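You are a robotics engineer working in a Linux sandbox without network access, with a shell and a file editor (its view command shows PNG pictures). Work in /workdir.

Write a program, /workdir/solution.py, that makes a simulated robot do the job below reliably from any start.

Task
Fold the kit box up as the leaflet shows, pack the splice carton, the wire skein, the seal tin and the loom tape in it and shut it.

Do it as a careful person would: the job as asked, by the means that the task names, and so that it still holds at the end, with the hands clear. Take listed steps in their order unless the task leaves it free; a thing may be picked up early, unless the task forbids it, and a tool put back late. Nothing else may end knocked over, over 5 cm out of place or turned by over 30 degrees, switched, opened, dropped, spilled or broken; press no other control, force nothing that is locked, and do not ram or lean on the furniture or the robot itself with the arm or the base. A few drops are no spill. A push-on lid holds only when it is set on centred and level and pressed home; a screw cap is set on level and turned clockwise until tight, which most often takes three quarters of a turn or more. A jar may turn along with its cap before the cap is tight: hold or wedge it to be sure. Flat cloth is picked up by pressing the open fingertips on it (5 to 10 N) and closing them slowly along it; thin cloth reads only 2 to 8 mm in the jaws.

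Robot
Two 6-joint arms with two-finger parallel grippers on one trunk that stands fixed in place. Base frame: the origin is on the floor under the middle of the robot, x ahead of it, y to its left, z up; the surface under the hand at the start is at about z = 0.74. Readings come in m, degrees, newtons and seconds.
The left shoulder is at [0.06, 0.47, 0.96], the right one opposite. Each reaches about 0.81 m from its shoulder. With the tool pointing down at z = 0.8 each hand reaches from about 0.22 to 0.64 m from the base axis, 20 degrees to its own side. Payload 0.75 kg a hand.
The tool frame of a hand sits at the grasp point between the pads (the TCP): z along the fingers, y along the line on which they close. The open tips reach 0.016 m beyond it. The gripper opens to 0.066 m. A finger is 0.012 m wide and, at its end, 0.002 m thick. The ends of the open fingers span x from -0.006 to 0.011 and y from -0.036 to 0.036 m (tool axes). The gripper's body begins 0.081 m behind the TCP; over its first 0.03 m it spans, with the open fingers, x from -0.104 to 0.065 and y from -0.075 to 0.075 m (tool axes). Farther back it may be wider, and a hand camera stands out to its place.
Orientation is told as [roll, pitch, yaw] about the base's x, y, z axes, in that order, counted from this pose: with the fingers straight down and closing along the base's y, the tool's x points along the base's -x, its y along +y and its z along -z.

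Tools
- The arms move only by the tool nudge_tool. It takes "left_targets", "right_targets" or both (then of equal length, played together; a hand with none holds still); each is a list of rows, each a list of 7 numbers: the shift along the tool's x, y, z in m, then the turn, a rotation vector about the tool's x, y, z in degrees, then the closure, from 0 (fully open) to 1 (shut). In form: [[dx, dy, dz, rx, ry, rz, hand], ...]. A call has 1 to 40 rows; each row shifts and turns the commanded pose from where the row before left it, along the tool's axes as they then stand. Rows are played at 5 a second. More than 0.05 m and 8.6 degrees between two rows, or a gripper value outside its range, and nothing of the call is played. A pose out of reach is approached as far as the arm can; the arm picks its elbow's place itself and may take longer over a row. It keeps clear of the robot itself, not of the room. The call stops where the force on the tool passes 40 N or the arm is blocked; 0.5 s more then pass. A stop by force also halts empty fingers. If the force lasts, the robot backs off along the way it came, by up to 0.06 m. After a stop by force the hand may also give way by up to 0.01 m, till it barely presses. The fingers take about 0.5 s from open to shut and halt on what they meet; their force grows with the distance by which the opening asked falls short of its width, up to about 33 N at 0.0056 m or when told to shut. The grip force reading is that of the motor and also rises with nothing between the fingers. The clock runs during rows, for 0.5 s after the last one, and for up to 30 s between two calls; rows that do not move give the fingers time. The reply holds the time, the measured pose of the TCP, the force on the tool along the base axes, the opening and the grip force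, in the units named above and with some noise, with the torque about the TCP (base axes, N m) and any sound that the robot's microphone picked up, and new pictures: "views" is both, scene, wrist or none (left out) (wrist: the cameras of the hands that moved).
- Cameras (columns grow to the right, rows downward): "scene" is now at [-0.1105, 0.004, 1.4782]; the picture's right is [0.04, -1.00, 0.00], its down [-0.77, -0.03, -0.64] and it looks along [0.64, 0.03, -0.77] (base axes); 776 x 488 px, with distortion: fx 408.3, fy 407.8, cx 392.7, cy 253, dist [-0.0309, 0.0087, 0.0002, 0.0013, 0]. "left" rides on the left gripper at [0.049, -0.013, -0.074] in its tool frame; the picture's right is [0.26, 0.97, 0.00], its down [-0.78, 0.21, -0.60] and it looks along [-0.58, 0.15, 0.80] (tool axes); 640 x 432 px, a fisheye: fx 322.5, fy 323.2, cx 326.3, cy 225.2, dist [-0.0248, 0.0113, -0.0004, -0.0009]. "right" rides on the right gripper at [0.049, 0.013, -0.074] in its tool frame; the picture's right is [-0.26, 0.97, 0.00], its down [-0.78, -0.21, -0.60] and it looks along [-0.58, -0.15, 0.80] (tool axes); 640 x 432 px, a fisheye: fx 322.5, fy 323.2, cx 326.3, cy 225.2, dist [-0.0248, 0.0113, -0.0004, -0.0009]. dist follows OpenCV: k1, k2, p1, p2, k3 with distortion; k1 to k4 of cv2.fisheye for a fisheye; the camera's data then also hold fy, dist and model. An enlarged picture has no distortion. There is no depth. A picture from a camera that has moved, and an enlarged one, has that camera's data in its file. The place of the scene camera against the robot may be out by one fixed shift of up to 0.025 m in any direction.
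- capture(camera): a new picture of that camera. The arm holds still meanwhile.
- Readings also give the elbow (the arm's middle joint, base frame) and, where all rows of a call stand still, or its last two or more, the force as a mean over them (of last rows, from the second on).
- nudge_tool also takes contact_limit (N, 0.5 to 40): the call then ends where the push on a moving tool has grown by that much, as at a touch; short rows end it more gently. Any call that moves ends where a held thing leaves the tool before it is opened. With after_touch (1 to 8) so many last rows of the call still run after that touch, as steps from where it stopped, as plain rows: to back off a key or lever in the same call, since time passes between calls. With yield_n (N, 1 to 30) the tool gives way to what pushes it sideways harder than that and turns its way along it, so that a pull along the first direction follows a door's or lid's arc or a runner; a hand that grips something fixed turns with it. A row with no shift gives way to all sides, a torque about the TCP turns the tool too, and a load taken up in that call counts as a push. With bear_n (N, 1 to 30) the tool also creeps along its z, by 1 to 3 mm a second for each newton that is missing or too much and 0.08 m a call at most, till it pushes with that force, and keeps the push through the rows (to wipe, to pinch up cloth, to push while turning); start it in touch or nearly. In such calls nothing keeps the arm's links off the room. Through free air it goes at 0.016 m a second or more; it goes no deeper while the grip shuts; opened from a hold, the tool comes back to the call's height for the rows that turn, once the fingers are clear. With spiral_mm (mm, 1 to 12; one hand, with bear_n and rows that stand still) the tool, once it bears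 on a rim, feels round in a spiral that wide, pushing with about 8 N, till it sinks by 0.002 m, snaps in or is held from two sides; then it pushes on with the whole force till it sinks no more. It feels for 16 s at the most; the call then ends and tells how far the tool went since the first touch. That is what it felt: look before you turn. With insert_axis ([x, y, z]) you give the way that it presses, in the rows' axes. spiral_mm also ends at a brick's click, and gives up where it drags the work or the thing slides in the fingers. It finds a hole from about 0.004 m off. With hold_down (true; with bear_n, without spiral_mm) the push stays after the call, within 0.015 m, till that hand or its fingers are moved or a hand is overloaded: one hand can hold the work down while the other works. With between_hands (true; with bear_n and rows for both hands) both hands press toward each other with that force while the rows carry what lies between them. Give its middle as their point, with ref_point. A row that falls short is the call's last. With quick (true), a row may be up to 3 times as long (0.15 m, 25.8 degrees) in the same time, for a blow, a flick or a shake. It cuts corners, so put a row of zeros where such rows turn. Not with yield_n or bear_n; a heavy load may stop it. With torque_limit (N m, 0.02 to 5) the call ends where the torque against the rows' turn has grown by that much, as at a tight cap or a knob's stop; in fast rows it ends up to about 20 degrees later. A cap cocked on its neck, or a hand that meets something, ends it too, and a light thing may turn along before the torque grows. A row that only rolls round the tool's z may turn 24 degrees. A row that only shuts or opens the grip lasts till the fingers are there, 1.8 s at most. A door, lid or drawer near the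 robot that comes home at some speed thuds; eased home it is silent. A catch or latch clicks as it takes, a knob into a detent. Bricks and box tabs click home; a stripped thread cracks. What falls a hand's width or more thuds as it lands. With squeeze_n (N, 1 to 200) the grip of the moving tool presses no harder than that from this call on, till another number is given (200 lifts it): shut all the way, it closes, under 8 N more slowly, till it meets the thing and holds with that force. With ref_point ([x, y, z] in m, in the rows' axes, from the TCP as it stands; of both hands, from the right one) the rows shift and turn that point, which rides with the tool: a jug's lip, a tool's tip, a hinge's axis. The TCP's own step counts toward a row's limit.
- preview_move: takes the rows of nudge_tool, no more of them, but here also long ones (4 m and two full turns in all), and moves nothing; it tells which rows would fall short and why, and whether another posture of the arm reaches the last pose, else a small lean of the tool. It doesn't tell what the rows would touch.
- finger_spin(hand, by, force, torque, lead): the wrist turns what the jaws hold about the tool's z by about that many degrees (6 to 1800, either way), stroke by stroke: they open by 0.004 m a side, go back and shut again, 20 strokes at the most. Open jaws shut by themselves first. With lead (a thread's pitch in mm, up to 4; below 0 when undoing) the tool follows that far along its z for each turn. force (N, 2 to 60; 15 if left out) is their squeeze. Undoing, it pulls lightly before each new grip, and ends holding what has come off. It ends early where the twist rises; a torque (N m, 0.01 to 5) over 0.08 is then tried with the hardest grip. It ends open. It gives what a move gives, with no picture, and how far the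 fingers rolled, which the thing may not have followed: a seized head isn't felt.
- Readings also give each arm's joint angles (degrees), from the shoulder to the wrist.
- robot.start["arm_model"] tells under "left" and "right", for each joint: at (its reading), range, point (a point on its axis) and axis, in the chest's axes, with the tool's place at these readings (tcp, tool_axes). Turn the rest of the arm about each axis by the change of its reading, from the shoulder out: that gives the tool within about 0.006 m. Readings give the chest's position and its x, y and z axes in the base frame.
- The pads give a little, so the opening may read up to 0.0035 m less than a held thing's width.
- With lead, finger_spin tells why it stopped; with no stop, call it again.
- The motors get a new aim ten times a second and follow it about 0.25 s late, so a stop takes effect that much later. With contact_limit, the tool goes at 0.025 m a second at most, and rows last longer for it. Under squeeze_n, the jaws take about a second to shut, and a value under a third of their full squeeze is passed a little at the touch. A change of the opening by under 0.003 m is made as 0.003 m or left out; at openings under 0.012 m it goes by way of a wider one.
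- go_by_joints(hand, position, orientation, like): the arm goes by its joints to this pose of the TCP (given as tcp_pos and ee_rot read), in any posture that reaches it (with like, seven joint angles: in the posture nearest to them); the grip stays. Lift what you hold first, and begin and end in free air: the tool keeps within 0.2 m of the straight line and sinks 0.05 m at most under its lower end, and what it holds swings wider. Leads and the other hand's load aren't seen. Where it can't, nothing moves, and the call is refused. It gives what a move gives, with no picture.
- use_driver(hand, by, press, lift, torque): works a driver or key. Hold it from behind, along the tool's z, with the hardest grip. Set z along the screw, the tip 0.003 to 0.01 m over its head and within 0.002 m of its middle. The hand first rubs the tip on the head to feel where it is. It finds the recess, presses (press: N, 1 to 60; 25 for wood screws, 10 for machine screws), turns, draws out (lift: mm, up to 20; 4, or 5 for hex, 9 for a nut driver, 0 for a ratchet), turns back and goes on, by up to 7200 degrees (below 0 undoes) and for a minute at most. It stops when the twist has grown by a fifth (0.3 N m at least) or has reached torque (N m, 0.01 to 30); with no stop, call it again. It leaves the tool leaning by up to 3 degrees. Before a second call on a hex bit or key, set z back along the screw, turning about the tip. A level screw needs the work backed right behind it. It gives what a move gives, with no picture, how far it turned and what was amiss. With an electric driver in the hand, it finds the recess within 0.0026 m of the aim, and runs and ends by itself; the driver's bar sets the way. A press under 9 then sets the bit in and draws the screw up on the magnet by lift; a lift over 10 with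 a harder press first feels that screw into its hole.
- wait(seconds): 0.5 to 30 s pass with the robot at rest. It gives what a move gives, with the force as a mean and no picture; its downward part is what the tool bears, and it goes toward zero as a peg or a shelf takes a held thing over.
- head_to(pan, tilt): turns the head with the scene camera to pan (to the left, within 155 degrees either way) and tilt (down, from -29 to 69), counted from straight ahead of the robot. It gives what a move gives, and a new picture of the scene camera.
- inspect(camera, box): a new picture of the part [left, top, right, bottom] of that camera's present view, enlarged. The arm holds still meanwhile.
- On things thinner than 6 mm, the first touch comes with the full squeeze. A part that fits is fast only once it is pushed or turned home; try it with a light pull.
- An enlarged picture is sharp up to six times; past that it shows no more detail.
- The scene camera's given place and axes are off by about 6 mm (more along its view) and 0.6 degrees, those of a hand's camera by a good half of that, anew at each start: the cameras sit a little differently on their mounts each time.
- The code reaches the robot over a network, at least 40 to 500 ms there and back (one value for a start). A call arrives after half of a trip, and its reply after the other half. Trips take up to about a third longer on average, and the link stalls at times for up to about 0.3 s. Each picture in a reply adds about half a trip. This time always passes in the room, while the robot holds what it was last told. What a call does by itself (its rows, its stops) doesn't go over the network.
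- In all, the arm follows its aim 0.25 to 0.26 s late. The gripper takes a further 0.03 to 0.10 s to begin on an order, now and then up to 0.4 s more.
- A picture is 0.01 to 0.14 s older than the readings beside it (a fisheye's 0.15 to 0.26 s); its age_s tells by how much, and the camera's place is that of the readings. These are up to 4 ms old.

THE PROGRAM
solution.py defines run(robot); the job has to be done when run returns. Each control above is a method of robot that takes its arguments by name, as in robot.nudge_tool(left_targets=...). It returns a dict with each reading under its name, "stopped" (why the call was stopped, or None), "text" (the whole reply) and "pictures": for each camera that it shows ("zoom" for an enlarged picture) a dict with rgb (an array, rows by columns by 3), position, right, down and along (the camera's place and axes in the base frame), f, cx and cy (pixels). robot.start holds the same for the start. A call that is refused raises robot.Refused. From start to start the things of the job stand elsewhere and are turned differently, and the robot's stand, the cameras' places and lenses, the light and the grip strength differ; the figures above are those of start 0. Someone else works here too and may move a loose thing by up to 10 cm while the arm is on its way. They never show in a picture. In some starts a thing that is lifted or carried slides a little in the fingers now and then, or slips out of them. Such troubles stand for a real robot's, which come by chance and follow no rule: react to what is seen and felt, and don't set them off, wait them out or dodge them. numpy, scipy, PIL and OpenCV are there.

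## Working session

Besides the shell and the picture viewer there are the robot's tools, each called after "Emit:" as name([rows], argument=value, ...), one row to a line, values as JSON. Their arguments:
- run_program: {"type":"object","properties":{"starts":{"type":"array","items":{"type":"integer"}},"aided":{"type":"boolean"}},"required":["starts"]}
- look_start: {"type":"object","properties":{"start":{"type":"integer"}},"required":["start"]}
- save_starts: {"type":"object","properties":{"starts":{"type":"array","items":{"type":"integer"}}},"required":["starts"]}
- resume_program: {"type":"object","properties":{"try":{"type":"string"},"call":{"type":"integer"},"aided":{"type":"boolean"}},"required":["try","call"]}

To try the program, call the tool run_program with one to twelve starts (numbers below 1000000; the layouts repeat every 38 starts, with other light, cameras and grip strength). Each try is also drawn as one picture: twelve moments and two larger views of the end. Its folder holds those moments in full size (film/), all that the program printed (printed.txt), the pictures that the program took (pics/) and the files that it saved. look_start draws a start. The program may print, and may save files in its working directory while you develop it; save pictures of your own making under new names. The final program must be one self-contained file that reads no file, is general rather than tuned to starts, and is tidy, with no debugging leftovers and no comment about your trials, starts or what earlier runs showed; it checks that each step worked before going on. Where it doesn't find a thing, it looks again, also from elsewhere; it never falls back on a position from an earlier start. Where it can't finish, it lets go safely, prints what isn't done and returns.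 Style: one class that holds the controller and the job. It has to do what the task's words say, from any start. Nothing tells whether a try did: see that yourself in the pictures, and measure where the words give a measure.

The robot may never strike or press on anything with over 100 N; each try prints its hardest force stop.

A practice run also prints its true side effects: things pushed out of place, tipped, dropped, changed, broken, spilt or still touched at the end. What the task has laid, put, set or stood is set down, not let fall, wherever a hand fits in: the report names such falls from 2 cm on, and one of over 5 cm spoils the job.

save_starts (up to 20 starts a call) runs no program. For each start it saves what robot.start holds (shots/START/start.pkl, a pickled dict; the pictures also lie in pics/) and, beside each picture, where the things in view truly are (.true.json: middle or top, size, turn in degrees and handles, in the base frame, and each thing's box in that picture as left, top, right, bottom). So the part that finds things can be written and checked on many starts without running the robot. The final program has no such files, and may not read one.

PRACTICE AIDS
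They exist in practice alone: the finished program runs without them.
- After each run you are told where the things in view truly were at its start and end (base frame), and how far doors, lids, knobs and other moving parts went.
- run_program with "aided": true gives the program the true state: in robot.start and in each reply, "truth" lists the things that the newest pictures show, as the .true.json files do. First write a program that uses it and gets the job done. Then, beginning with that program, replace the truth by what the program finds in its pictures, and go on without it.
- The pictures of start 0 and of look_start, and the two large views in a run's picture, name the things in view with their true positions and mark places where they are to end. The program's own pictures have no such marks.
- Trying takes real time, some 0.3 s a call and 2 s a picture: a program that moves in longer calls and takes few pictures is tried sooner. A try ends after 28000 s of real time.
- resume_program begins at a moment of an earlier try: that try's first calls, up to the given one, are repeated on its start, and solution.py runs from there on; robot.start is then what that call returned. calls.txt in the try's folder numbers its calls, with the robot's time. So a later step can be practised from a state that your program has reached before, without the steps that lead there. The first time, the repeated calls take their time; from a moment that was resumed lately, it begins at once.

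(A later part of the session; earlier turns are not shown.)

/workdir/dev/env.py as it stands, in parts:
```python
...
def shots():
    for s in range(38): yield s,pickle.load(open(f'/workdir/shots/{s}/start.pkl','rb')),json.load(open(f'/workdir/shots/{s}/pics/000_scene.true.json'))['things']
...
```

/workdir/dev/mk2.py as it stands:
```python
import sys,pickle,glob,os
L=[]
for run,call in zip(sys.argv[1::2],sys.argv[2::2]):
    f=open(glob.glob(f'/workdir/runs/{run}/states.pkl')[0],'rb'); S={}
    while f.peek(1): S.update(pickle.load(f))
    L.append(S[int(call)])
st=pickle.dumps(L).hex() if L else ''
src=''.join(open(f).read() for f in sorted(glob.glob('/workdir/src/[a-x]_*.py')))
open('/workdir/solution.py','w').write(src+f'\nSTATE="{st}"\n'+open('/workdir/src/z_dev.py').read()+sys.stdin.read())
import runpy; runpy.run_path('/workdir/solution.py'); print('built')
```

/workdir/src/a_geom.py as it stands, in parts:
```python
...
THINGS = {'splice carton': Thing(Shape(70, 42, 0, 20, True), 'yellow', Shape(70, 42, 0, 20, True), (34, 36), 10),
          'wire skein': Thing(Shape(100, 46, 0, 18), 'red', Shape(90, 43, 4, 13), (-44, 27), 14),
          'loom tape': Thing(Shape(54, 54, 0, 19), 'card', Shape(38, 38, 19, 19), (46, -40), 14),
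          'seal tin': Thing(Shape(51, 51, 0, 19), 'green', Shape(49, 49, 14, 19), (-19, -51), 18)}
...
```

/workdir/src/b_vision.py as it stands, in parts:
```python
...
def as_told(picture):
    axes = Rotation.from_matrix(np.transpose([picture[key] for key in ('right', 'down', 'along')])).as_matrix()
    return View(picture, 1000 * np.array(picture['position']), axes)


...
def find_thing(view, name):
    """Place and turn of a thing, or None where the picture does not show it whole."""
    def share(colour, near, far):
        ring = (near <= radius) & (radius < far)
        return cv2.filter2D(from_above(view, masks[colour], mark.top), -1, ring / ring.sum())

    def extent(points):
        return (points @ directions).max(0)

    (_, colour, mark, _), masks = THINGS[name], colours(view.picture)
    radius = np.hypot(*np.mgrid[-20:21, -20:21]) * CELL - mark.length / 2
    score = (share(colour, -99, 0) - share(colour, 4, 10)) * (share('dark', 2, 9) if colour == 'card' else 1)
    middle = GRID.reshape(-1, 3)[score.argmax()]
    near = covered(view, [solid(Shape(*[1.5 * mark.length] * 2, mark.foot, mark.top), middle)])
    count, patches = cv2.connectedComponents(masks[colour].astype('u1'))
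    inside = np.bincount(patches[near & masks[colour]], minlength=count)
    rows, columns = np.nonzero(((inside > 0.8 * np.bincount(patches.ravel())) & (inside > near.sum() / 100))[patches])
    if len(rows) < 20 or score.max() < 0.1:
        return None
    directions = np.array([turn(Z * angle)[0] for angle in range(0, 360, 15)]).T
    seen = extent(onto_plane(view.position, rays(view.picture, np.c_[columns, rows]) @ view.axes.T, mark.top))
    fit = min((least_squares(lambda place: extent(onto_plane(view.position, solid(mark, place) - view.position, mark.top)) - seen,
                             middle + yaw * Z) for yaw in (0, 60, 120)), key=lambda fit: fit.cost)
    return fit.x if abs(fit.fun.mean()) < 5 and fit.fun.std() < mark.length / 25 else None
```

```bash
cd /workdir && cat src/e_fold.py
```

```text
    # --------------------------------------------------------------------------------- folding

    def hold(self, hand, x, y, axes, force=11):
        """Presses a point of the blank flat on the table with the shut fingers."""
        name = 'lid' if y > PANELS['lid'].hinge[1] else 'floor'
        arc = [on_panel({key: angle * share for key, angle in self.box.items()}, name, np.array([x, y, CARD / 2]))
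               for share in np.linspace(1, 0, 6 if name == 'lid' else 1)]
        self.approach(hand, Way(arc[0] + 12 * Z, axes, 0), 90 * Z)
        self.move(hand, [Way(point, axes, 0) for point in arc] + [Way(arc[-1], axes, 0, -force * Z)])

    def touch_down(self, hand, way):
        """Feels for the table at the waypoint. Returns how far from it the fingers came to rest."""
        for height in (0, -3, -6, -9, -12):
            self.move(hand, [way._replace(point=way.point + height * Z)], 4)
            miss = self.where(hand) - way.point
            if miss[2] - height > 3.5:
                return miss
        raise RuntimeError('the fingers did not meet the table')

    def slide_to_end(self, hand, name, x, axes):
        """Slides a fingertip along the table up to the end of a panel. It goes on a circle round the shoulder:
        pushed away from the shoulder, it digs in or rides over. Returns that end, and how far off it was met."""
        panel, (frame, origin) = PANELS[name], self.frame()
        out, end = panel.out, panel.hinge * Y + panel.depth * panel.out + x * X
        slide = unit(frame.T @ np.cross(Z, origin + frame @ end - self.arm[hand].shoulder))
        slide *= -np.sign(slide @ out)
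        run_up = 9 * slide / (slide @ out)
        self.approach(hand, by_finger(end + run_up + 14 * Z, axes, out), 70 * Z)
        miss = self.touch_down(hand, by_finger(end + run_up, axes, out))
        self.move(hand, [by_finger(end + miss, axes, out, 4 * slide + up * Z) for up in sweep(-2.6, -1, 0.3)], 4)
        miss[:2] = (self.where(hand) - by_finger(end, axes, out).point)[:2]
        return end, miss

    def scoop_ear(self, hand, name):
        """Rubs the end of a flat ear up with a fingertip until its crease takes a set."""
        panel, axes, rise = PANELS[name], tool(0, 0, 12), 54
        out, (end, miss) = panel.out, self.slide_to_end(hand, name, 111 * np.sign(panel.hinge[0]) + 4, axes)

        def way(arc, share=1.0):
            rotation, shift = panel_frame({**FLAT, name: arc / panel.depth / DEG}, name)
            return by_finger(rotation @ (end - CARD / 2 * Z) + shift + miss, axes, out,
                             share * rotation @ (min(arc / 19, 1.3) * Z - 5 * out))

        self.move(hand, [way(arc) for arc in (0, 0, 1, 2, 4, 6, 9, 12, 15, *sweep(15, rise, 5))], settle=2)
        self.move(hand, [way(rise * (1 + 2 * share) / 3, share) for share in sweep(1, 0, 0.2)])
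        self.withdraw(hand, 20 * out, 40 * Z)
        self.box[name] = 24

    def scoop_front(self, hand):
        """Rubs the end of the inner wall up. The fingertip rolls over its corner, which lifts the edge off the table."""
        def axes(arc):
            return (turn(Z * np.interp(arc, (16, 20), (-7, 8))) @ turn(X * np.interp(arc, (4, 16), (10, 22)))
                    @ turn(Y * np.interp(arc, (4, 16), (-2, 28))) @ tool(0))

        def way(arc, share=1.0):
            rotation, shift = panel_frame({**FLAT, 'front wall': arc / 100 / DEG}, 'inner wall')
            off = miss - 6 * (axes(arc) - axes(0))[:, 0] - np.clip((arc - 30) / 6, 0, 10) * Z
            return by_finger(rotation @ (end - CARD / 2 * Z) + shift + off, axes(arc), -Y,
                             share * rotation @ (min(arc / 12, 2.4) * Z + np.interp(arc, (20, 70), (6, 3)) * Y))

        end, miss = self.slide_to_end(hand, 'inner wall', 0, axes(0))
        for arcs in ([0, 0, 1, 2, 4], sweep(4, 16, 2.1), [18, 20], [25, 30, 35], sweep(35, 110, 6)):
            self.move(hand, [way(arc) for arc in arcs])
        self.move(hand, [way(110 * (1 + 2 * share) / 3, share) for share in sweep(1, 0, 0.2)])
        self.withdraw(hand, -25 * Y, 40 * Z)
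        self.box['front wall'] = 23

    def lever_side(self, hand, side, ear):
        """Slides a finger under the scooped ear, pinches it and levers the side off the table with it."""
        out, rest, angle = PANELS[side].out, self.box[side], 52
        spot, axes = PANELS[ear].hinge + 2 * out - 26 * Y, turn(X * 45) @ tool(0, -10 * out[0])

        def way(fold, gap, force=0):
            roll = turn(np.cross(out, Z) * fold)
            point = on_panel({**self.box, ear: 45, side: fold}, ear, spot)
            return Way(point, roll @ axes, gap, force * roll @ unit(2 * Z - out))

        self.approach(hand, by_finger(spot - 48 * Y + 7 * Z, axes, -Y, gap=40), 30 * Z - 10 * Y)
        self.move(hand, [by_finger(spot - 12 * Y + 7 * Z, axes, -Y, gap=40),
                         by_finger(way(rest, 0).point - 6 * Z, axes, -Y, gap=26), way(rest, 14)] + [way(rest, 0)] * 3)
        self.move(hand, [way(fold, 0, 3) for fold in sweep(rest, angle, 5)] + [way(angle, 0, 3)] * 10)
        self.move(hand, [way(fold, 0) for fold in sweep(angle, angle / 2, 5)] + [way(angle / 2, 30)] * 2)
        self.withdraw(hand, -60 * way(angle / 2, 0).axes[:, 2])
        self.box.update({side: 25, ear: 23})

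    def pinch(self, name, point, axes, gap=0, force=NONE):
        """The waypoint that rides on a panel, given as on the flat blank."""
        rotation, shift = panel_frame(self.box, name)
        return Way(rotation @ point + shift, rotation @ axes, gap, rotation @ force)

    def bend(self, hand, name, point, axes, bent, sprung):
        """Pinches a panel that stands in the air, takes the creases to the angles in bent, and lets go at sprung."""
        grip = partial(self.pinch, name, point, axes)
        clear = 400 - point[1]
        self.approach(hand, grip(50), -clear * grip().axes[:, 2])
        self.move(hand, [grip()], settle=2)
        self.follow({hand: grip}, bent, settle=8)
        self.follow({hand: grip}, sprung)
        self.withdraw(hand, NONE, -clear * grip().axes[:, 2], gap=40)

    def push_over(self, hand, name, along, stance, angle):
        """Pushes a half-raised panel on past upright with one finger and keeps it there while its crease yields.
        stance lists the panel's angle and, for each, the tool's yaw and leans."""
        panel, rest = PANELS[name], self.box[name]
        foot, bite = panel.hinge + along + CARD / 2 * Z, 12
        folds, *leans = np.transpose(stance)

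        def way(fold, force, back=0):
            axes = tool(*(np.interp(fold, folds, values) for values in leans))
            up = cos(fold) * panel.out + sin(fold) * Z
            ahead = cos(fold) * Z - sin(fold) * panel.out
            point = foot + panel.depth * up - bite * (Z if fold < 90 else up) - CARD / 2 * ahead
            if fold < 90:
                ahead = (cos(fold) * Z / 2 - panel.out) / (cos(fold) ** 2 / 2 + sin(fold))
            back += 6 * abs(axes[:, 0] @ panel.out)
            return by_finger(point + back * panel.out, axes, panel.out, force * ahead, 56)

        def resistance(fold):
            return min(5 * (fold - rest), 90 + fold / 2) / (panel.depth - bite * (fold > 90))

        self.approach(hand, way(rest, 0, 12), 80 * Z)
        for part in np.array_split(np.r_[rest, sweep(rest, angle, 8)], 5):
            self.move(hand, [way(fold, resistance(fold)) for fold in part])
        for _ in range(2):  # the last degrees take force: the ears meet the flat walls
            self.move(hand, [way(angle, 11)._replace(point=self.where(hand))], 3)
        self.wait(6)
        self.move(hand, [way(fold, resistance(angle) * (fold - 90) / (angle - 90)) for fold in sweep(angle, 90, 12)])
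        self.withdraw(hand, 70 * Z)
        self.box[name] = 82

    def push_ear(self, hand, name, axes, angle):
        """Sweeps an ear of a standing side inward by its end, with the shut fingers, and keeps it there."""
        panel, rest = PANELS[name], self.box[name]
        spot = panel.hinge + (panel.depth - 9) * panel.out + 4 * np.sign(panel.hinge[0]) * X

        def way(fold, force=0.0):
            rotation, shift = panel_frame({**self.box, name: fold}, name)
            return Way(rotation @ (spot - 10 * Z) + shift, axes, 0, force * rotation[:, 2])

        self.approach(hand, way(rest - 16), 80 * Z)
        for folds in (sweep(rest - 16, rest + 35, 12), sweep(rest + 35, angle, 12)):
            self.move(hand, [way(fold, np.clip((fold - rest) / 20, 0, 1.5)) for fold in folds], 12)
            if np.linalg.norm(self.where(hand) - self.way_of(hand).point) > 12:
                raise RuntimeError(f'the {name} is caught')
        self.wait(2.5)
        self.move(hand, [way(fold) for fold in sweep(angle, 60, 20)], 18)
        self.withdraw(hand, 80 * Z)
        self.box[name] = 0.57 * angle

    def roll_front(self, hand):
        """Stands the scooped front wall up and rolls its inner wall over the ears. One finger leads the inner wall
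        near its end and draws it back as it presses, lest the front wall wedge the ears. The other backs the front wall."""
        def raising(fold, force, back=0):
            end = on_panel({'front wall': fold, 'wall top': 0, 'inner wall': 0}, 'inner wall', -196 * Y - 2 * Z)
            return leading(end[1] - back, end[2] - np.interp(fold, (50, 80), (16, 10)), 25, min(fold, 46), force * Y)

        def leading(y, z, lean, gap, force=NONE):
            return by_finger(y * Y + z * Z, tool(0, 0, lean), Y, force, gap)

        rest = self.box['front wall']
        if self.box['wall top'] + self.box['inner wall'] < 40:
            self.approach(hand, raising(rest, 0, 12), 30 * Z - 10 * Y)
            self.move(hand, [raising(rest, 0), *(raising(fold, 1) for fold in sweep(rest, 90, 8)),
                             leading(-82, 89, 30, 46, 2 * Y), leading(-67, 79, 35, 50, Y - Z)])
        else:
            self.approach(hand, leading(-130, 72, 35, OPEN), 40 * Z - 10 * Y)
        self.move(hand, [leading(-53, 62, 35, 50, -2 * Z)], 6)
        for y, z in ((-60, 58), (-63, 52), (-63, 46)):
            self.move(hand, [leading(y, z, 35, 50, -2 * Y - 3.5 * Z)], 6)
        self.move(hand, [leading(-57, 36, 32, 50, -3 * Z)], 4)
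        self.move(hand, [leading(-61, 28, 24, 42, -3 * Z)], 4, settle=2)
        self.move(hand, [leading(-70, 18, 15, 30, -2 * Z), leading(-71, 10, 0, 28, -2 * Z)], 5)

    def seat_tabs(self, hand):
        """Squeezes the double wall low down, so that the tabs ride over the floor. Strokes with the lightest squeeze
        that keeps the wall shut then draw them into their slots."""
        def way(height, gap, push=0):
            return Way(-93 * Y + height * Z, tool(0), gap, -push * Z)

        def pinch(height, squeezes):
            for squeeze in squeezes:
                self.move(hand, [way(height, 0)], settle=6, squeeze_n=squeeze)
                if self.reading[hand + '_finger_gap'] < 0.0098:
                    break
            return squeeze

        self.move(hand, [way(10, 20)])
        pinch(10, [200] * 3)
        for height in (36, 33, 30):
            self.move(hand, [way(14, 15)] * 2 + [way(height, 15)])
            self.move(hand, [way(14, 0, min(pinch(height, (5, 8, 12, 17)), 10))], 2, settle=1)
            if self.clicks:
                break
        self.move(hand, [way(14, 28)], settle=3, squeeze_n=200)
        self.withdraw(hand, 70 * Z)
        self.box.update(dict.fromkeys(FRONT, 90 if self.clicks else 70))

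    def press_wall(self, hand):
        """Presses the top of the double wall level."""
        way = Way(-91 * Y + 52 * Z, tool(90), 50)
        self.approach(hand, way._replace(point=way.point + 10 * Z), 30 * Z)
        self.move(hand, [way._replace(force=-push * Z) for push in (5, 10, 22)], settle=6)
        self.withdraw(hand, 70 * Z)

    def grip_front(self):
        """Takes the box by its double wall."""
        self.approach(self.front, WALL_GRIP._replace(gap=28), 60 * Z)
        self.move(self.front, [WALL_GRIP], settle=3)
        if not 0.005 < self.reading[self.front + '_finger_gap'] < 0.012:
            raise RuntimeError('the fingers missed the front wall')

    def leave_box(self, work):
        """Slides the box, held by its double wall, to where it stands for that work, and lets go."""
        self.follow({self.front: lambda: WALL_GRIP}, self.stand(work), 12, 1)
        self.withdraw(self.front, NONE, NONE, 70 * Z, gap=28)
        self.park(self.front)

    def raise_lid(self):
        """One hand tips the box up so that a finger of the other gets under the flap and stands the back wall up."""
        def tipped(angle=0):
            roll, edge = turn(X * angle), PANELS['front wall'].hinge
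            return Way(edge + roll @ (WALL_GRIP.point - edge), roll @ WALL_GRIP.axes, 0, -2 * Z)

        def lifting(back=0):
            slope = self.box['back wall'] + self.box['lid']
            return by_finger(on_panel(self.box, 'flap', np.array([0, 340 + back, 5])),
                             tool(0, 0, np.interp(slope, (35, 100), (-55, -25))), Y, gap=max(OPEN - slope, 36))

        ways = {self.front: tipped, self.rear: lifting}
        self.approach(self.rear, lifting(36), 40 * Z)
        self.move(self.front, [tipped(12)])
        self.move(self.rear, [lifting()])
        self.move(self.front, [tipped()])
        self.follow(ways, {'back wall': 15, 'lid': 8})
        self.follow(ways, {**self.stand('lid'), 'back wall': 90})
        self.follow(ways, {'lid': 30}, settle=8)
        self.follow(ways, {'back wall': 42, 'lid': 16})
        self.move(self.rear, [lifting(70)], 25)
        self.box.update({'back wall': 35, 'lid': 12})

    def flatten_wing(self, name, angle):
        """One finger pins the lid on the table, and the other swings round it and lays the wing over."""
        out = PANELS[name].out

        def way(inward, height, force=0, share=0, pinned=18):
            spot = (PANELS[name].hinge @ out - pinned) * out + 327 * Y + CARD / 2 * Z
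            pin = on_panel({key: fold * share for key, fold in self.box.items()}, 'lid', spot)
            aside = (pinned - inward) * out + height * Z
            return astride(pin + aside - np.sqrt(OPEN ** 2 - aside @ aside) * Y, pin, -force * Z)

        def laying(fold, force):
            return way(-27 * cos(fold) - 6, min(24, 27 * sin(fold)), force)

        slope = self.box['back wall'] + self.box['lid']
        self.approach(self.rear, way(-55, 5, 0, 1 + 6 / slope, 9), 50 * Z)
        self.move(self.rear, [way(-55, 5, 0, fold / slope, 9) for fold in sweep(slope, 0, 8)], 16)
        self.bear(self.rear, [way(-44, 4, 8), way(-36, 4, 12), way(-28, 12, 13), way(-20, 19, 13)]
                  + [laying(fold, 13) for fold in sweep(70, angle, 18)])
        self.wait(2)
        self.move(self.rear, [laying(fold, 8) for fold in sweep(angle, 50, 20)])
        self.withdraw(self.rear, 100 * Z - 20 * Y)
        self.box.update({'back wall': 0, 'lid': 3, name: 92})

    def lower_lid(self):
        """One hand backs the front wall. The other swings the lid over and ends astride its crease."""
        def pushing(back=0):
            slope = self.box['back wall'] + self.box['lid']
            far, lean = (np.interp(slope, (70, 93, 120, 140, 160, 180), values)
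                         for values in ((170, 35, 50, 56, 59, 63), (55, 55, 55, 48, 32, 13)))
            point = on_panel(self.box, 'lid', PANELS['lid'].hinge + far * Y - (CARD / 2 + back) * Z)
            return by_finger(point, tool(0, 0, -lean), -Y)

        self.approach(self.front, Way(-100 * Y + 25 * Z, tool(0, 0, 45), 0), 40 * Z - 40 * Y)
        self.approach(self.rear, pushing(15), 90 * Y + 20 * Z)
        for change in ({'back wall': 58, 'lid': 14}, {'back wall': 79, 'lid': 14}, {'back wall': 90, 'lid': 25}, {'lid': 50}, {'lid': 70}):
            self.follow({self.rear: pushing}, change, 14)

    def tuck_flap(self):
        """One hand backs the back wall. The other, astride the flap's crease, turns the flap in and presses the lid home."""
        def effort():
            return np.clip((self.box['flap'] - rest) / 10, 0, 4) * Y

        def top():
            return on_panel(self.box, 'lid', PANELS['flap'].hinge - 25 * Y - CARD / 2 * Z)

        def tucking():
            return astride(on_panel(self.box, 'flap', PANELS['flap'].hinge + 24 * Y - CARD / 2 * Z), top(), effort() - Z)

        def backing():
            return by_finger(98 * Y + 36 * Z, tool(0, 0, -42), Y, -effort())

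        rest, ways = self.box['flap'], {self.rear: backing, self.front: tucking}
        self.withdraw(self.front, -50 * Y + 40 * Z, 115 * Z)
        self.box['lid'] = 69
        self.approach(self.front, tucking(), 70 * Z + 28 * Y)
        self.move(self.rear, [backing()])
        self.follow(ways, {'flap': 112}, 3, settle=2)
        self.follow(ways, {'flap': 105, 'lid': 82}, 5, settle=1)
        self.play({self.rear: self.line(self.rear, [backing()._replace(force=NONE)]),
                   self.front: self.line(self.front, [by_finger(top(), tool(0, 0, 10), Y, -Z, 50)])}, 1)
        self.box.update(lid=90, flap=90)
        self.move(self.front, [by_finger(top(), tool(0, 0, 10), Y, -push * Z, 50) for push in (2, 4)], 6, settle=3)
        self.withdraw(self.rear, 10 * Y + 10 * Z, 80 * Z)
        self.withdraw(self.front, 90 * Z)
```

```bash
cd /workdir && cat src/f_things.py src/g_job.py src/z_dev.py
```

```text
    # ---------------------------------------------------------------------------------- things

    def reaches(self, hand, way):
        """Whether the arm takes the waypoint with ease, and clear of the leaflet."""
        joints, (axes, origin) = self.joints_for(hand, way), self.frame()
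        return ((joints > JOINT_LOW + 16).all() and (joints < JOINT_HIGH - 4).all() and joints[4] > 18
                and not self.at_leaflet(origin + (way.point + BODY @ way.axes.T) @ axes.T))

    def obstacles(self, but):
        """Points on the box and on the other things, in the box frame."""
        return self.local(np.vstack(self.on_box(self.box, FACES) + [
            solid(THINGS[name].body, place) for name, place in self.places.items() if name != but]))

    def pressing(self, hand, point, force=0):
        """The waypoint at which the shut fingers press on a point, leaning away from the shoulder as its distance asks."""
        away = (point - self.local(self.arm[hand].shoulder))[:2]
        lean = np.interp(np.linalg.norm(away), (540, 720), (0, 45))
        return Way(point, turn(Z * bearing(away)) @ tool(0, lean), 0, -force * Z)

    def rake(self, hand, name):
        """Draws a thing toward the shoulder, with the fingertips on its top."""
        top = self.local(np.r_[self.places[name][:2], TABLE_Z + THINGS[name].body.top])
        way = self.pressing(hand, top, 4)
        self.approach(hand, self.pressing(hand, top + 12 * Z), 50 * Z)
        self.bear(hand, [way] + [way._replace(point=top + far * unit((self.local(self.arm[hand].shoulder) - top) * (1, 1, 0)))
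                                 for far in (20, 45, 70, 95)])
        self.withdraw(hand, 70 * Z)

    def grips(self, hand, name, target, headings):
        """The waypoints at which to take a thing and to set it down, or None. The tool leans along the thing's length."""
        def ways(point, turns, axes, gap):
            each = [Way(point, turn(Z * heading) @ axes, gap) for heading in turns]
            return [way for way in each if all(self.reaches(hand, way._replace(point=point + up * Z)) for up in (0, 70))]

        def effort(pair):
            first, last = (self.joints_for(hand, way) for way in pair)
            return abs(first - last)[3:].sum() + abs(first[5]) + 500 * sum(fouls(way, obstacles, -3) for way in pair)

        body, (x, y, yaw), obstacles = THINGS[name].body, self.places[name], self.obstacles(name)
        source = self.local(np.array([x, y, TABLE_Z + GRIP_HEIGHT]))
        source[2] += CARD * (abs(source[:2]).max() < 90)
        turns = bearing(turn(Z * yaw)[:, 0] @ self.frame()[0]) + np.arange(0, 360, 180 if body.length > body.width else 15)
        for lean in (0, 7, 14):
            pairs = [pair for axes in (tool(0, lean), tool(180, lean)) for pair in product(
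                ways(source, turns, axes, OPEN), ways(target + GRIP_HEIGHT * Z, headings, axes, body.width + 9))]
            if pairs:
                return min(pairs, key=effort)
        return None

    def track(self, hand, name, first, last):
        """The lowest way for a carried thing over the box and the other things, straight or round their far side."""
        obstacles, shoulder, tracks = self.obstacles(name), self.local(self.arm[hand].shoulder), []
        for aside in (0, 40, 80, 120):
            points = np.linspace(first, last, 25)
            out = (points - shoulder) * (1, 1, 0)
            far = np.linalg.norm(out, axis=1)
            points += out * (np.clip(580 - far, 0, aside * sin(np.linspace(0, 180, 25))) / far)[:, None]
            apart = np.linalg.norm(points[:, None, :2] - obstacles[:, :2], axis=2) - THINGS[name].body.length / 2
            points[:, 2] = np.maximum((obstacles[:, 2] + np.interp(apart, (25, 250), (22, -200))).max(1), 30)
            tracks.append(points)
        return min(tracks, key=lambda points: (points[:, 2] ** 2).mean())

    def aim_at(self, hand, name, target, headings):
        """Brings the hand down over a thing, by the hand's own camera. Returns the waypoints to take it and to set it down."""
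        height = 90
        for _ in range(8):
            grips = self.grips(hand, name, target, headings)
            if grips is None:
                if np.linalg.norm(self.places[name][:2] - self.arm[hand].shoulder[:2]) < 500:
                    break
                self.rake(hand, name)
                self.find_things()
                continue
            over = backed(grips[0], height)
            self.play({hand: self.swing(hand, self.joints_for(hand, over), OPEN)}, 2, views='wrist')
            self.trim(hand)
            place = find_thing(self.hand_view(hand, self.reading['pictures'][hand], self.read_joints(hand)), name)
            still = place is not None and np.linalg.norm((place - self.places[name])[:2]) < height / 4
            if place is not None:
                self.places[name] = place
            grips = self.grips(hand, name, target, headings)
            if still and grips and height < 90:
                return grips
            if height < 90:
                self.withdraw(hand, 60 * Z)
            if place is None:
                self.find_things()
            height = 30 if still and grips else 90
        raise RuntimeError(f'the {name} cannot be taken where it lies')

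    def carry(self, name, target, headings):
        """Takes a thing with a light grip and sets it down at the target, turned to one of the headings."""
        hand = 'left' if self.places[name][1] > 0 else 'right'
        take, put = self.aim_at(hand, name, target, headings)
        self.move(hand, [backed(take, 25), take])
        if self.where(hand)[2] > take.point[2] + 7:
            raise RuntimeError(f'the fingers did not pass beside the {name}')
        self.move(hand, [take._replace(gap=0)], settle=5, squeeze_n=THINGS[name].squeeze)
        if not self.holds(hand):
            raise RuntimeError(f'the fingers missed the {name}')
        track = self.track(hand, name, take.point, put.point)
        lift, over = self.line(hand, [Way(track[0], take.axes, 0)], 15), Way(track[-1], put.axes, 0)
        self.carried = name
        self.play({hand: lift + self.swing(hand, self.joints_for(hand, over), 0, lift[-1][0], track)}, loaded=True)
        self.trim(hand)
        self.move(hand, [put._replace(gap=0, force=-Z)], loaded=True)
        self.carried = None
        self.move(hand, [put], settle=3, squeeze_n=200)
        self.withdraw(hand, 75 * Z)
        axes, origin = self.frame()
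        self.places[name] = np.r_[(origin + axes @ target)[:2], bearing(axes @ put.axes[:, 0])]
        self.park(hand)

    def holds(self, hand):
        """Whether the shut fingers have one of the things between them."""
        return self.aim[hand].gap == 0 and self.reading[hand + '_finger_gap'] > 0.025

    # ------------------------------------------------------------------------------------- job

    def stand(self, work):
        """Where the box stands for each part of the work: in reach of both hands, and far enough from the table's edge."""
        s = self.mirror[1, 1]
        inset, least, most, y, yaw = {'near side': (128, 385, 500, -50 * s, 0), 'tray': (125, 385, 430, -50 * s, 0),
                                      'lid': (100, 410, 450, 80 * s, 0), 'packing': (85, 400, 450, -50, 25 * s),
                                      'shutting': (90, 410, 450, -20 * s, 0)}[work]
        return {'x': np.clip(self.edge + inset, least, most), 'y': y, 'yaw': yaw}

    def astray(self, work):
        return max(abs(self.box[key] - value) * (4 if key == 'yaw' else 1) for key, value in self.stand(work).items())

    def clear_space(self):
        """Sets aside the things that lie where the blank and the hands have to pass."""
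        tray = self.stand('tray')
        axes, origin = self.frame(tray)
        x, y, _ = np.moveaxis((GRID - origin) @ axes, -1, 0)
        needed = abs(x) < np.interp(y, (-311, -310, -60, -40, 490, 500, 610, 611), (-1, 250, 250, 170, 170, 60, 60, -1))
        for share in np.linspace(0, 1, 8):
            axes, origin = self.frame({key: value + share * (self.box[key] - value) for key, value in tray.items()})
            needed |= off_blank((GRID - origin) @ axes) < 5
        self.find_things()
        for name, thing in THINGS.items():
            place, radius = self.places[name], thing.body.length / 2
            away = np.linalg.norm(GRID[..., :2] - place[:2], axis=2)
            if (needed & (away < radius)).any():
                room = distance_transform_edt(self.table & ~needed, CELL)
                for other in set(THINGS) - {name}:
                    apart = np.linalg.norm(GRID[..., :2] - self.places[other][:2], axis=2)
                    room = np.minimum(room, apart - THINGS[other].body.length / 2 - 20)
                far = np.linalg.norm(GRID[..., :2] - self.arm['left' if place[1] > 0 else 'right'].shoulder[:2], axis=2)
                cost = away + 8 * np.maximum(abs(far - 430) - 140, 0) + 40 * np.maximum(radius + 12 - room, 0)
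                self.carry(name, self.local(GRID.reshape(-1, 3)[cost.argmin()] + TABLE_Z * Z), range(0, 360, 30))

    def backed_spot(self, x, y):
        """This point of the blank or, where it lies too near the table's edge or the trunk, one farther in."""
        axes, origin = self.frame()
        spots = np.array([(x, y, CARD)] + [(70, share * y, CARD) for share in (1, 0.75, 0.35)])
        return max(spots, key=lambda spot: min((origin + axes @ spot)[0], max(self.edge + 35, 285)))

    def centre_box(self, work, *creases):
        """Slides the box to where it stands for that work, with the fingertips of one hand on each end."""
        for leeway in (14, 14, 20, 28):
            self.park(*HANDS)
            self.look(*creases)
            if self.astray(work) < leeway:
                return
            spots = {self.front: self.backed_spot(0, -40 if self.box['front wall'] > 12 else -165), self.rear: self.backed_spot(30, 210)}
            for hand, spot in spots.items():
                self.hold(hand, *spot[:2], self.pressing(hand, spot).axes, 8)
            beyond = {key: value + 0.25 * (value - self.box[key]) for key, value in self.stand(work).items()}  # the box trails
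            self.follow({hand: partial(self.pressing, hand, spot, 8) for hand, spot in spots.items()}, beyond, 10, 1)
            for hand in HANDS:
                self.withdraw(hand, 80 * Z)
            self.box.update(self.stand(work))
        raise RuntimeError('the box does not slide into place')

    def work(self, hand, creases, next_move, tries):
        """Looks at the creases and makes the move that next_move picks for what is seen, until it picks none."""
        for left in range(tries, -1, -1):
            self.look(*creases)
            move = next_move()
            if move is None:
                return
            if left:
                move()
                self.park(hand)
        raise RuntimeError(f'the {creases[0]} does not take its fold')

    def raise_side(self, side):
        def next_move():
            if self.box[side] > 79:
                return None
            if self.box[side] > 16:
                return partial(self.push_over, self.front, side, -70 * Y, stance, 148)
            if self.box[ear] > 15:
                return partial(self.lever_side, self.front, side, ear)
            return partial(self.scoop_ear, self.front, ear)

        s, ear = PANELS[side].out[0], side.replace('side', 'front ear')
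        stance = [(55, -s * 90, -s * 6, 18 + 7 * s), (88, -s * 18, 0, 8), (120, -s * 18, 0, 8), (145, -s * 35, 0, 5)]
        self.centre_box('tray' if s > 0 else side, side, ear)
        self.hold(self.rear, -s * 15, 25, tool(70, 10, -27))
        self.work(self.front, (side, ear), next_move, 7)
        self.withdraw(self.rear, 100 * Z)

    def turn_ears(self, hand, stances, least, angle):
        def next_move():
            return next((partial(self.push_ear, hand, ear, axes, angle) for ear, axes in stances.items() if self.box[ear] < least), None)

        self.work(hand, (*stances, *SIDES), next_move, 4)

    def turn_back_ears(self):
        self.centre_box('tray', *SIDES, *EARS)
        self.hold(self.front, 0, -50, tool(-70, 10, 25))
        self.turn_ears(self.rear, {'far back ear': tool(0, 12, -15), 'near back ear': tool(0, 0, -10)}, 80, 160)
        self.withdraw(self.front, 100 * Z)

    def fold_front(self):
        """Turns the front ears in and rolls the front wall over them."""
        def roll():
            self.roll_front(self.front)
            self.seat_tabs(self.front)
            self.park(self.front)
            self.look(*FRONT)
            if self.box['front wall'] > 82:
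                self.press_wall(self.front)

        def next_move():
            if self.box['front wall'] > 82 and self.clicks:
                return None
            if self.box['front wall'] < 14:
                return partial(self.scoop_front, self.front)
            return roll

        self.centre_box('tray', *SIDES, *EARS, *FRONT)
        self.hold(self.rear, 0, 55, tool(70, 10, -22), 13)
        if self.box['front wall'] < 14:
            self.turn_ears(self.front, dict.fromkeys(EARS[:2], tool(0, 0, 8)), 74, 150)
        self.work(self.front, (*FRONT, *SIDES), next_move, 7)
        self.withdraw(self.rear, 100 * Z)

    def fold_lid(self):
        """Stands the back wall up and turns the wings and the flap in, while one hand holds the box."""
        def next_move():
            bent, raised = [wing for wing in WINGS if self.box[wing] > 30], self.box['back wall'] + self.box['lid'] > 25
            loose = [wing for wing in WINGS if self.box[wing] < 84]
            if bent == WINGS and loose:
                return partial(self.flatten_wing, loose[0], 174)
            if not raised:
                return self.raise_lid
            for wing in WINGS:
                if wing not in bent:
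                    s = PANELS[wing].out[0]
                    return partial(self.bend, self.rear, wing, s * 110 * X + 293 * Y, turn(Z * -10 * s) @ level, {wing: 100}, {wing: 54})
            if self.box['flap'] < 38:
                return partial(self.bend, self.rear, 'flap', 346 * Y - 20 * X, level,
                               dict(zip(COVER, (35, 12, 100))), dict(zip(COVER, (40, 14, 54))))
            return None

        level = turn(X * -90) @ tool(0)
        self.park(*HANDS)
        self.look()
        self.grip_front()
        self.work(self.rear, (*COVER, *WINGS), next_move, 12)
        self.leave_box('packing')

    def pack(self):
        """Sets each thing on the box's floor, clear of where the wings and the flap come down."""
        for _ in range(4):
            self.find_things()
            self.look(*COVER)
            slipped, self.carried = self.carried, None
            unpacked = [name for name, thing in THINGS.items()
                        if name == slipped or abs(self.local(solid(thing.body, self.places[name]))[:, :2] - (0, 3)).max() > 85]
            if not unpacked:
                return
            for name in unpacked:
                self.put_box('packing')
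                self.carry(name, self.free_slot(name), (90, -90))
        raise RuntimeError('not all things lie in the box')

    def free_slot(self, name):
        """The thing's slot or, where another lies in the way, the nearest free place on the box's floor."""
        length, width = THINGS[name].body[:2]
        x, y = np.meshgrid(np.linspace(-1, 1, 45) * (74 - width / 2), np.linspace(-1, 1, 45) * (78 - length / 2))
        spots = np.c_[x.ravel(), y.ravel() + 4, np.full(x.size, CARD)]
        others = self.local(np.vstack([np.linspace(ring, ring.mean(0), 3).reshape(-1, 3) for ring in (
            solid(THINGS[other].body, place) for other, place in self.places.items() if other != name)]))
        apart = np.maximum(abs(spots[:, None] - others)[..., :2] - (0, (length - width) / 2), 0)
        room = np.linalg.norm(apart, axis=2).min(1) - width / 2
        wish = self.mirror @ np.r_[THINGS[name].slot, CARD] + 4 * Y
        return spots[np.argmin(np.linalg.norm(spots - wish, axis=1) + 30 * np.maximum(9 - room, 0))]

    def put_box(self, work):
        """Looks at the folded box and, while it is open, slides it to where it stands for that work."""
        self.park(*HANDS)
        self.look(*COVER)
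        if self.astray(work) > 24 and self.box['back wall'] + self.box['lid'] < 120:
            self.grip_front()
            self.leave_box(work)
            self.look(*COVER)

    def shut(self):
        for left in (2, 1, 0):
            self.put_box('shutting')
            if self.box['back wall'] + self.box['lid'] > 175:
                return
            if left:
                self.lower_lid()
                self.tuck_flap()
        raise RuntimeError('the lid does not stay shut')

    def let_go(self):
        """Sets down what a hand carries, opens the fingers and draws both hands clear."""
        for hand in (self.rear, self.front):
            with suppress(RuntimeError, self.robot.Refused):
                if self.holds(hand):
                    self.withdraw(hand, (GRIP_HEIGHT + CARD - self.where(hand)[2]) * Z)
            with suppress(RuntimeError, self.robot.Refused):
                way = self.way_of(hand)
                if way.point[2] < 225:
                    gap = 1000 * self.reading[hand + '_finger_gap']
                    self.move(hand, [Way(way.point, way.axes, min(OPEN, gap + 22) if gap > 1 else 0)], settle=3, squeeze_n=200)
                    self.withdraw(hand, -60 * way.axes[:, 2], 40 * Z)
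        with suppress(RuntimeError, self.robot.Refused):
            self.park(*HANDS)

    def steps(self):
        return {'finding the blank': self.calibrate,
                'making room': self.clear_space,
                'raising the far side': partial(self.raise_side, 'far side'),
                'raising the near side': partial(self.raise_side, 'near side'),
                'turning the back ears in': self.turn_back_ears,
                'rolling the front wall over its ears': self.fold_front,
                'folding the lid': self.fold_lid,
                'packing the things': self.pack,
                'shutting the box': self.shut}

    def run(self):
        to_do = self.steps()
        for title, step in list(to_do.items()):
            for _ in range(4):
                try:
                    step()
                    del to_do[title]
                    break
                except (RuntimeError, self.robot.Refused) as trouble:
                    print(f'Trouble in {title}: {trouble}.')
                    self.let_go()
            else:
                print(f'Not done: {", ".join(to_do)}.')
                return
        print('The box is folded, packed and shut.')


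import pickle, copy, json, sys
np.set_printoptions(precision=1,suppress=True,linewidth=200)
def short(n): return ''.join(w[0] for w in n.split()[:-1])+n.split()[-1][:1 if ' ' in n else 2].upper()+('i' if 'wing' in n else '')
class Counter:
    def __init__(s,robot,job,n): s.r=robot; s.job=job; s.n=n; s.start=robot.start; s.Refused=robot.Refused; s.last=robot.start
    def __getattr__(s,name):
        def f(**kw):
            s.n+=1; s.last=getattr(s.r,name)(**kw); return s.last
        return f
class Dev(BoxJob):
    verbose=True; clicks=0; carried=None
    def __init__(s,robot,start=None):
        st=min(pickle.loads(bytes.fromhex(STATE)),key=lambda t:sum(np.linalg.norm((lambda f:f[0]-f[1]@TIP)(forward(Arm(*t['arm_'][h]),t['meas'][h]))-1000*np.array(robot.start[h+'_tcp_pos'])) for h in HANDS)) if STATE else None
        robot=Counter(robot,s,st['n'] if st else 0)
        if st:
            s.__dict__.update(st); s.robot=robot; s.reading=robot.start; s.scene=s.scene_ and View({**s.scene_[0],'rgb':np.zeros((488,776,3),'u1')},*s.scene_[1:])
            s.aim={h:Aim(*a) for h,a in s.aim_.items()}
            if s.edge: s.table=(GRID[...,0]>s.edge)&(GRID[...,0]<s.leaflet)&(abs(GRID[...,1])<500)
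        else:
            super().__init__(robot); s.shown={}; s.cam0={k:v for k,v in robot.start['pictures']['scene'].items() if k!='rgb'}
        s.states={}; s.log=[]
    def save(s):
        s.meas={h:s.read_joints(h) for h in HANDS}; s.scene_=s.scene and ({k:v for k,v in s.scene.picture.items() if k!='rgb'},*s.scene[1:]); s.aim_={h:tuple(a) for h,a in s.aim.items()}; s.n=s.robot.n; s.states[s.n]=copy.deepcopy({k:v for k,v in s.__dict__.items() if k not in('robot','reading','states','log','verbose','arm','aim','scene','table')}); s.states[s.n]['arm_']={h:tuple(a) for h,a in s.arm.items()}; f=open('states.pkl','ab'); pickle.dump({s.n:s.states.pop(s.n)},f); f.close()
    def __getattr__(s,k):
        if k=='arm': s.arm={h:Arm(*a) for h,a in s.__dict__['arm_'].items()}; return s.arm
        raise AttributeError(k)
    def truth(s):
        T=s.robot.last.get('truth') or []; b=[t for t in T if t['name']=='kit box']; m=s.mirror[1,1]; out={}; piv=[]
        for t in T:
            if 'now' in t and t['name'].startswith('kit box'):
                n=t['name'][8:].replace('left','near' if m>0 else 'far').replace('right','far' if m>0 else 'near').replace('lid ',''); out[n]=t['now']; piv.append((n,np.array(t['pivot'])*1000))
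        K=(['x','y','yaw'] if b else [])+[k for k in('back wall','lid') if k not in out and ('flap' in out or 'lid' in out)]
        if K:
            old={**s.box,**{k:v for k,v in s.shown.items() if k in CREASES}}
            def res(v):
                box={**old,**out,**dict(zip(K,v))}; A,o=s.frame(box)
                return np.concatenate([[(box[k]-old[k])/30 for k in K]]+([o+A@on_panel(box,'floor',NONE)-np.array(b[0]['centre'])*1000,[(v[2]-b[0]['yaw']+90)%180-90]] if b else [])+[o+A@on_panel(box,n,PANELS[n].hinge)-p for n,p in piv if PANELS[n].parent=='floor' or n in('lid','flap')])
            out.update(zip(K,map(float,least_squares(res,[old[k] for k in K]).x)))
            if b: out['tilt']=b[0]['tilt']
        return out
    def say(s,*txt):
        with open('trace.txt','a') as f: print(s.robot.n,*txt,file=f)
    def note(s,txt):
        t=s.truth(); ch={k:v for k,v in t.items() if abs(v-s.shown.get(k,0))>1.4}; s.shown.update(ch)
        s.say(txt,'|',' '.join(f'{short(k)}={v:.0f}' for k,v in ch.items()))
    def play(s,paths,settle=0,**kw):
        try: super().play(paths,settle,**kw)
        finally:
            f=sys._getframe(1)
            while f.f_code.co_name in('move','follow'): f=f.f_back
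            txt='  '+f.f_code.co_name[:7]
            for h in paths:
                p=s.way_of(h,s.read_joints(h)).point; I=lambda v:','.join('%d'%round(x) for x in v)
                txt+=f" {h[0]} {I(p)} e{I(p-s.way_of(h).point)} F{I(s.reading[h+'_wrist_force'])} g{s.reading[h+'_finger_gap']*1000:.1f}"
            for h in HANDS:
                if np.linalg.norm(s.reading[h+'_wrist_force'])>28: txt+=f" !!{h[0]} {np.linalg.norm(s.reading[h+'_wrist_force']):.0f}N"
            extra=[l for l in s.reading['text'].split('\n') if not l.startswith(('left_','right_','time_s','chest','head','left joints','right joints','stops so far'))]
            if extra and 'views' not in kw: txt+=' !!'+str(extra)[:300]
            s.note(txt); s.save()
    def trim(s,h):
        a=s.aim[h]; super().trim(h)
        if a is not s.aim[h]: s.say('trim',h,s.read_joints(h)-a.joints); s.save()
    def wait(s,t): super().wait(t); s.save()
    def fit_box(s,view,creases):
        before=dict(s.box); wrong=super().fit_box(view,creases); t=s.truth()
        s.say('LOOK %.3f'%wrong,' '.join(f'{short(k)}={s.box[k]:.0f}'+(f'({s.box[k]-t[k]:+.0f})' if k in t else '') for k in('x','y','yaw',*creases)))
        pic={**view.picture,'rgb':cv2.imencode('.png',view.picture['rgb'])[1]}
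        with open('looks.pkl','ab') as f: pickle.dump(dict(n=s.robot.n,view=(pic,*view[1:]),before=before,after=dict(s.box),creases=creases,truth=t,shown=dict(s.shown),mirror=s.mirror,joints={h:s.read_joints(h)+s.offset[h] for h in HANDS}),f)
        s.save(); return wrong
    def find_things(s):
        try: super().find_things()
        finally: s.say('THINGS',*[f'{k[-4:]} {v}' for k,v in s.places.items()]); s.save()
    def hand_view(s,hand,*a):
        v=super().hand_view(hand,*a); f=sys._getframe(1)
        if f.f_code.co_name=='aim_at': s.say('SEE',f.f_locals['height'],find_thing(v,f.f_locals['name']))
        return v
    def aim_at(s,hand,name,*a):
        g=super().aim_at(hand,name,*a); s.say('AIM',name,s.places[name],[(t['centre'],t['yaw']) for t in s.robot.last.get('truth') or [] if t['name']==name],'->',g[1].point,'lean %.0f'%(np.arccos(-g[0].axes[2,2]-1e-9)/DEG)); return g
    def map_table(s):
        super().map_table(); s.say('CAL edge',s.edge,'leaflet',s.leaflet.min(),s.offset,s.mount['scene'])
    def let_go(s):
        s.say('TROUBLE',sys.exc_info()[1]); s.troubles+=1
        if s.scene and s.edge: s.pic()
        if s.troubles>s.patience: raise SystemExit
        super().let_go()
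    def pic(s,margin=10): s.zoom(np.vstack(s.on_box(s.box,SLABS)),margin); s.note('PIC'); s.save()
    def steps(s):
        def wrap(t,f):
            def g(): s.save(); s.say('STEP',t,'t=%.0f'%s.reading['time_s']); f()
            return g
        return {t:wrap(t,f) for t,f in list(super().steps().items())[s.part]}
    def go(s,first=0,last=99,patience=2):
        s.part=slice(first,last+1); s.patience=patience; s.troubles=0
        try: s.run()
        except SystemExit: print('gave up at',s.robot.n)
for _n in('scoop_ear','scoop_front','lever_side','push_over','push_ear','roll_front','seat_tabs','press_wall','raise_lid','bend','flatten_wing','lower_lid','tuck_flap','rake','carry'):
    def _f(s,*a,_n=_n,**k): s.say('DO',_n,*[x for x in a if isinstance(x,str) and x not in HANDS]); return getattr(BoxJob,_n)(s,*a,**k)
    setattr(Dev,_n,_f)
```

```bash
cd /workdir && sed -i 's/(_, colour, mark, _), masks = THINGS\[name\]/(_, colour, mark, *_), masks = THINGS[name]/' src/b_vision.py && echo 'def run(robot): Dev(robot).go(patience=4)' | python3 dev/mk2.py && cat dev/env.py | head -40 && python3 dev/mock3.py 6 7 | tail -8; python3 -m pyflakes solution.py 2>&1 | head
```

```text
built
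import glob,pickle,json,sys,time
exec(''.join(open(f).read() for f in sorted(glob.glob('/workdir/src/[a-x]_*.py'))))
np.set_printoptions(precision=2,suppress=True,linewidth=200)
def surveys():
    for f in sorted(glob.glob('/workdir/runs/082*/survey.pkl')): yield int(f.split('start')[1].split('/')[0]),pickle.load(open(f,'rb'))
def shots():
    for s in range(38): yield s,pickle.load(open(f'/workdir/shots/{s}/start.pkl','rb')),json.load(open(f'/workdir/shots/{s}/pics/000_scene.true.json'))['things']
POSE=np.array(json.load(open('/workdir/dev/true_pose.json')))*(1000,1000,1/DEG)
def show(ims,cols,w=None):
    ims=[np.clip(i,0,255).astype('u1') for i in ims]; ims=[np.dstack([i]*3) if i.ndim==2 else i for i in ims]
    w=w or ims[0].shape[1]; h=w*ims[0].shape[0]//ims[0].shape[1]; ims=[cv2.resize(i,(w,h),interpolation=cv2.INTER_AREA) for i in ims]
    ims+=[ims[0]*0]*(-len(ims)%cols); cv2.imwrite('/workdir/dev/m.png',np.vstack([np.hstack(ims[i:i+cols]) for i in range(0,len(ims),cols)])[...,::-1])
def logs(pat='*'):
    for f in sorted(glob.glob(f'/workdir/runs/{pat}/log.pkl')):
        for e in pickle.load(open(f,'rb')):
            if isinstance(e,tuple) and len(e)==5 and isinstance(e[1],dict): yield (f.split('/')[-2],)+tuple(e)
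def load(f):
    p=json.load(open(f[:-3]+'json')); p['rgb']=cv2.imread(f)[...,::-1].copy(); return p
6 e=339 l=750 817s ok set kein [660 438]; set tape [ 423 -399]; set  tin [ 612 -398]; leave_box:item tin 2
7 e=294 l=630 772s ok set rton [ 633 -453]; set tape [ 627 -357]; set  tin [ 627 -270]
python3.13: No module named pyflakes
```

```bash
cd /workdir && cat > /tmp/t.py <<'E'
exec(open('/workdir/dev/env.py').read())
for s,st,T in shots():
    if s>2: break
    v=as_told(st['pictures']['scene'])
    print(s,[(n,find_thing(v,n)) for n in THINGS])
E
python3 /tmp/t.py
```

```text
0 [('splice carton', array([ 556.97, -313.07,   34.72])), ('wire skein', array([326.06, 502.35, 146.34])), ('loom tape', array([ 298.7 , -300.05,  525.  ])), ('seal tin', array([ 517.34, -412.34, -607.5 ]))]
1 [('splice carton', array([ 467.45, -460.78,  157.47])), ('wire skein', array([554.19, 267.69, 165.98])), ('loom tape', array([ 403.67, -368.44,  585.  ])), ('seal tin', array([ 315.23, -429.53, -528.65]))]
2 [('splice carton', array([ 295.18, -315.34,  -36.14])), ('wire skein', array([491.19, 299.94,  22.11])), ('loom tape', array([ 532.43, -389.59, -585.  ])), ('seal tin', array([ 535.27, -267.68,  727.5 ]))]
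```

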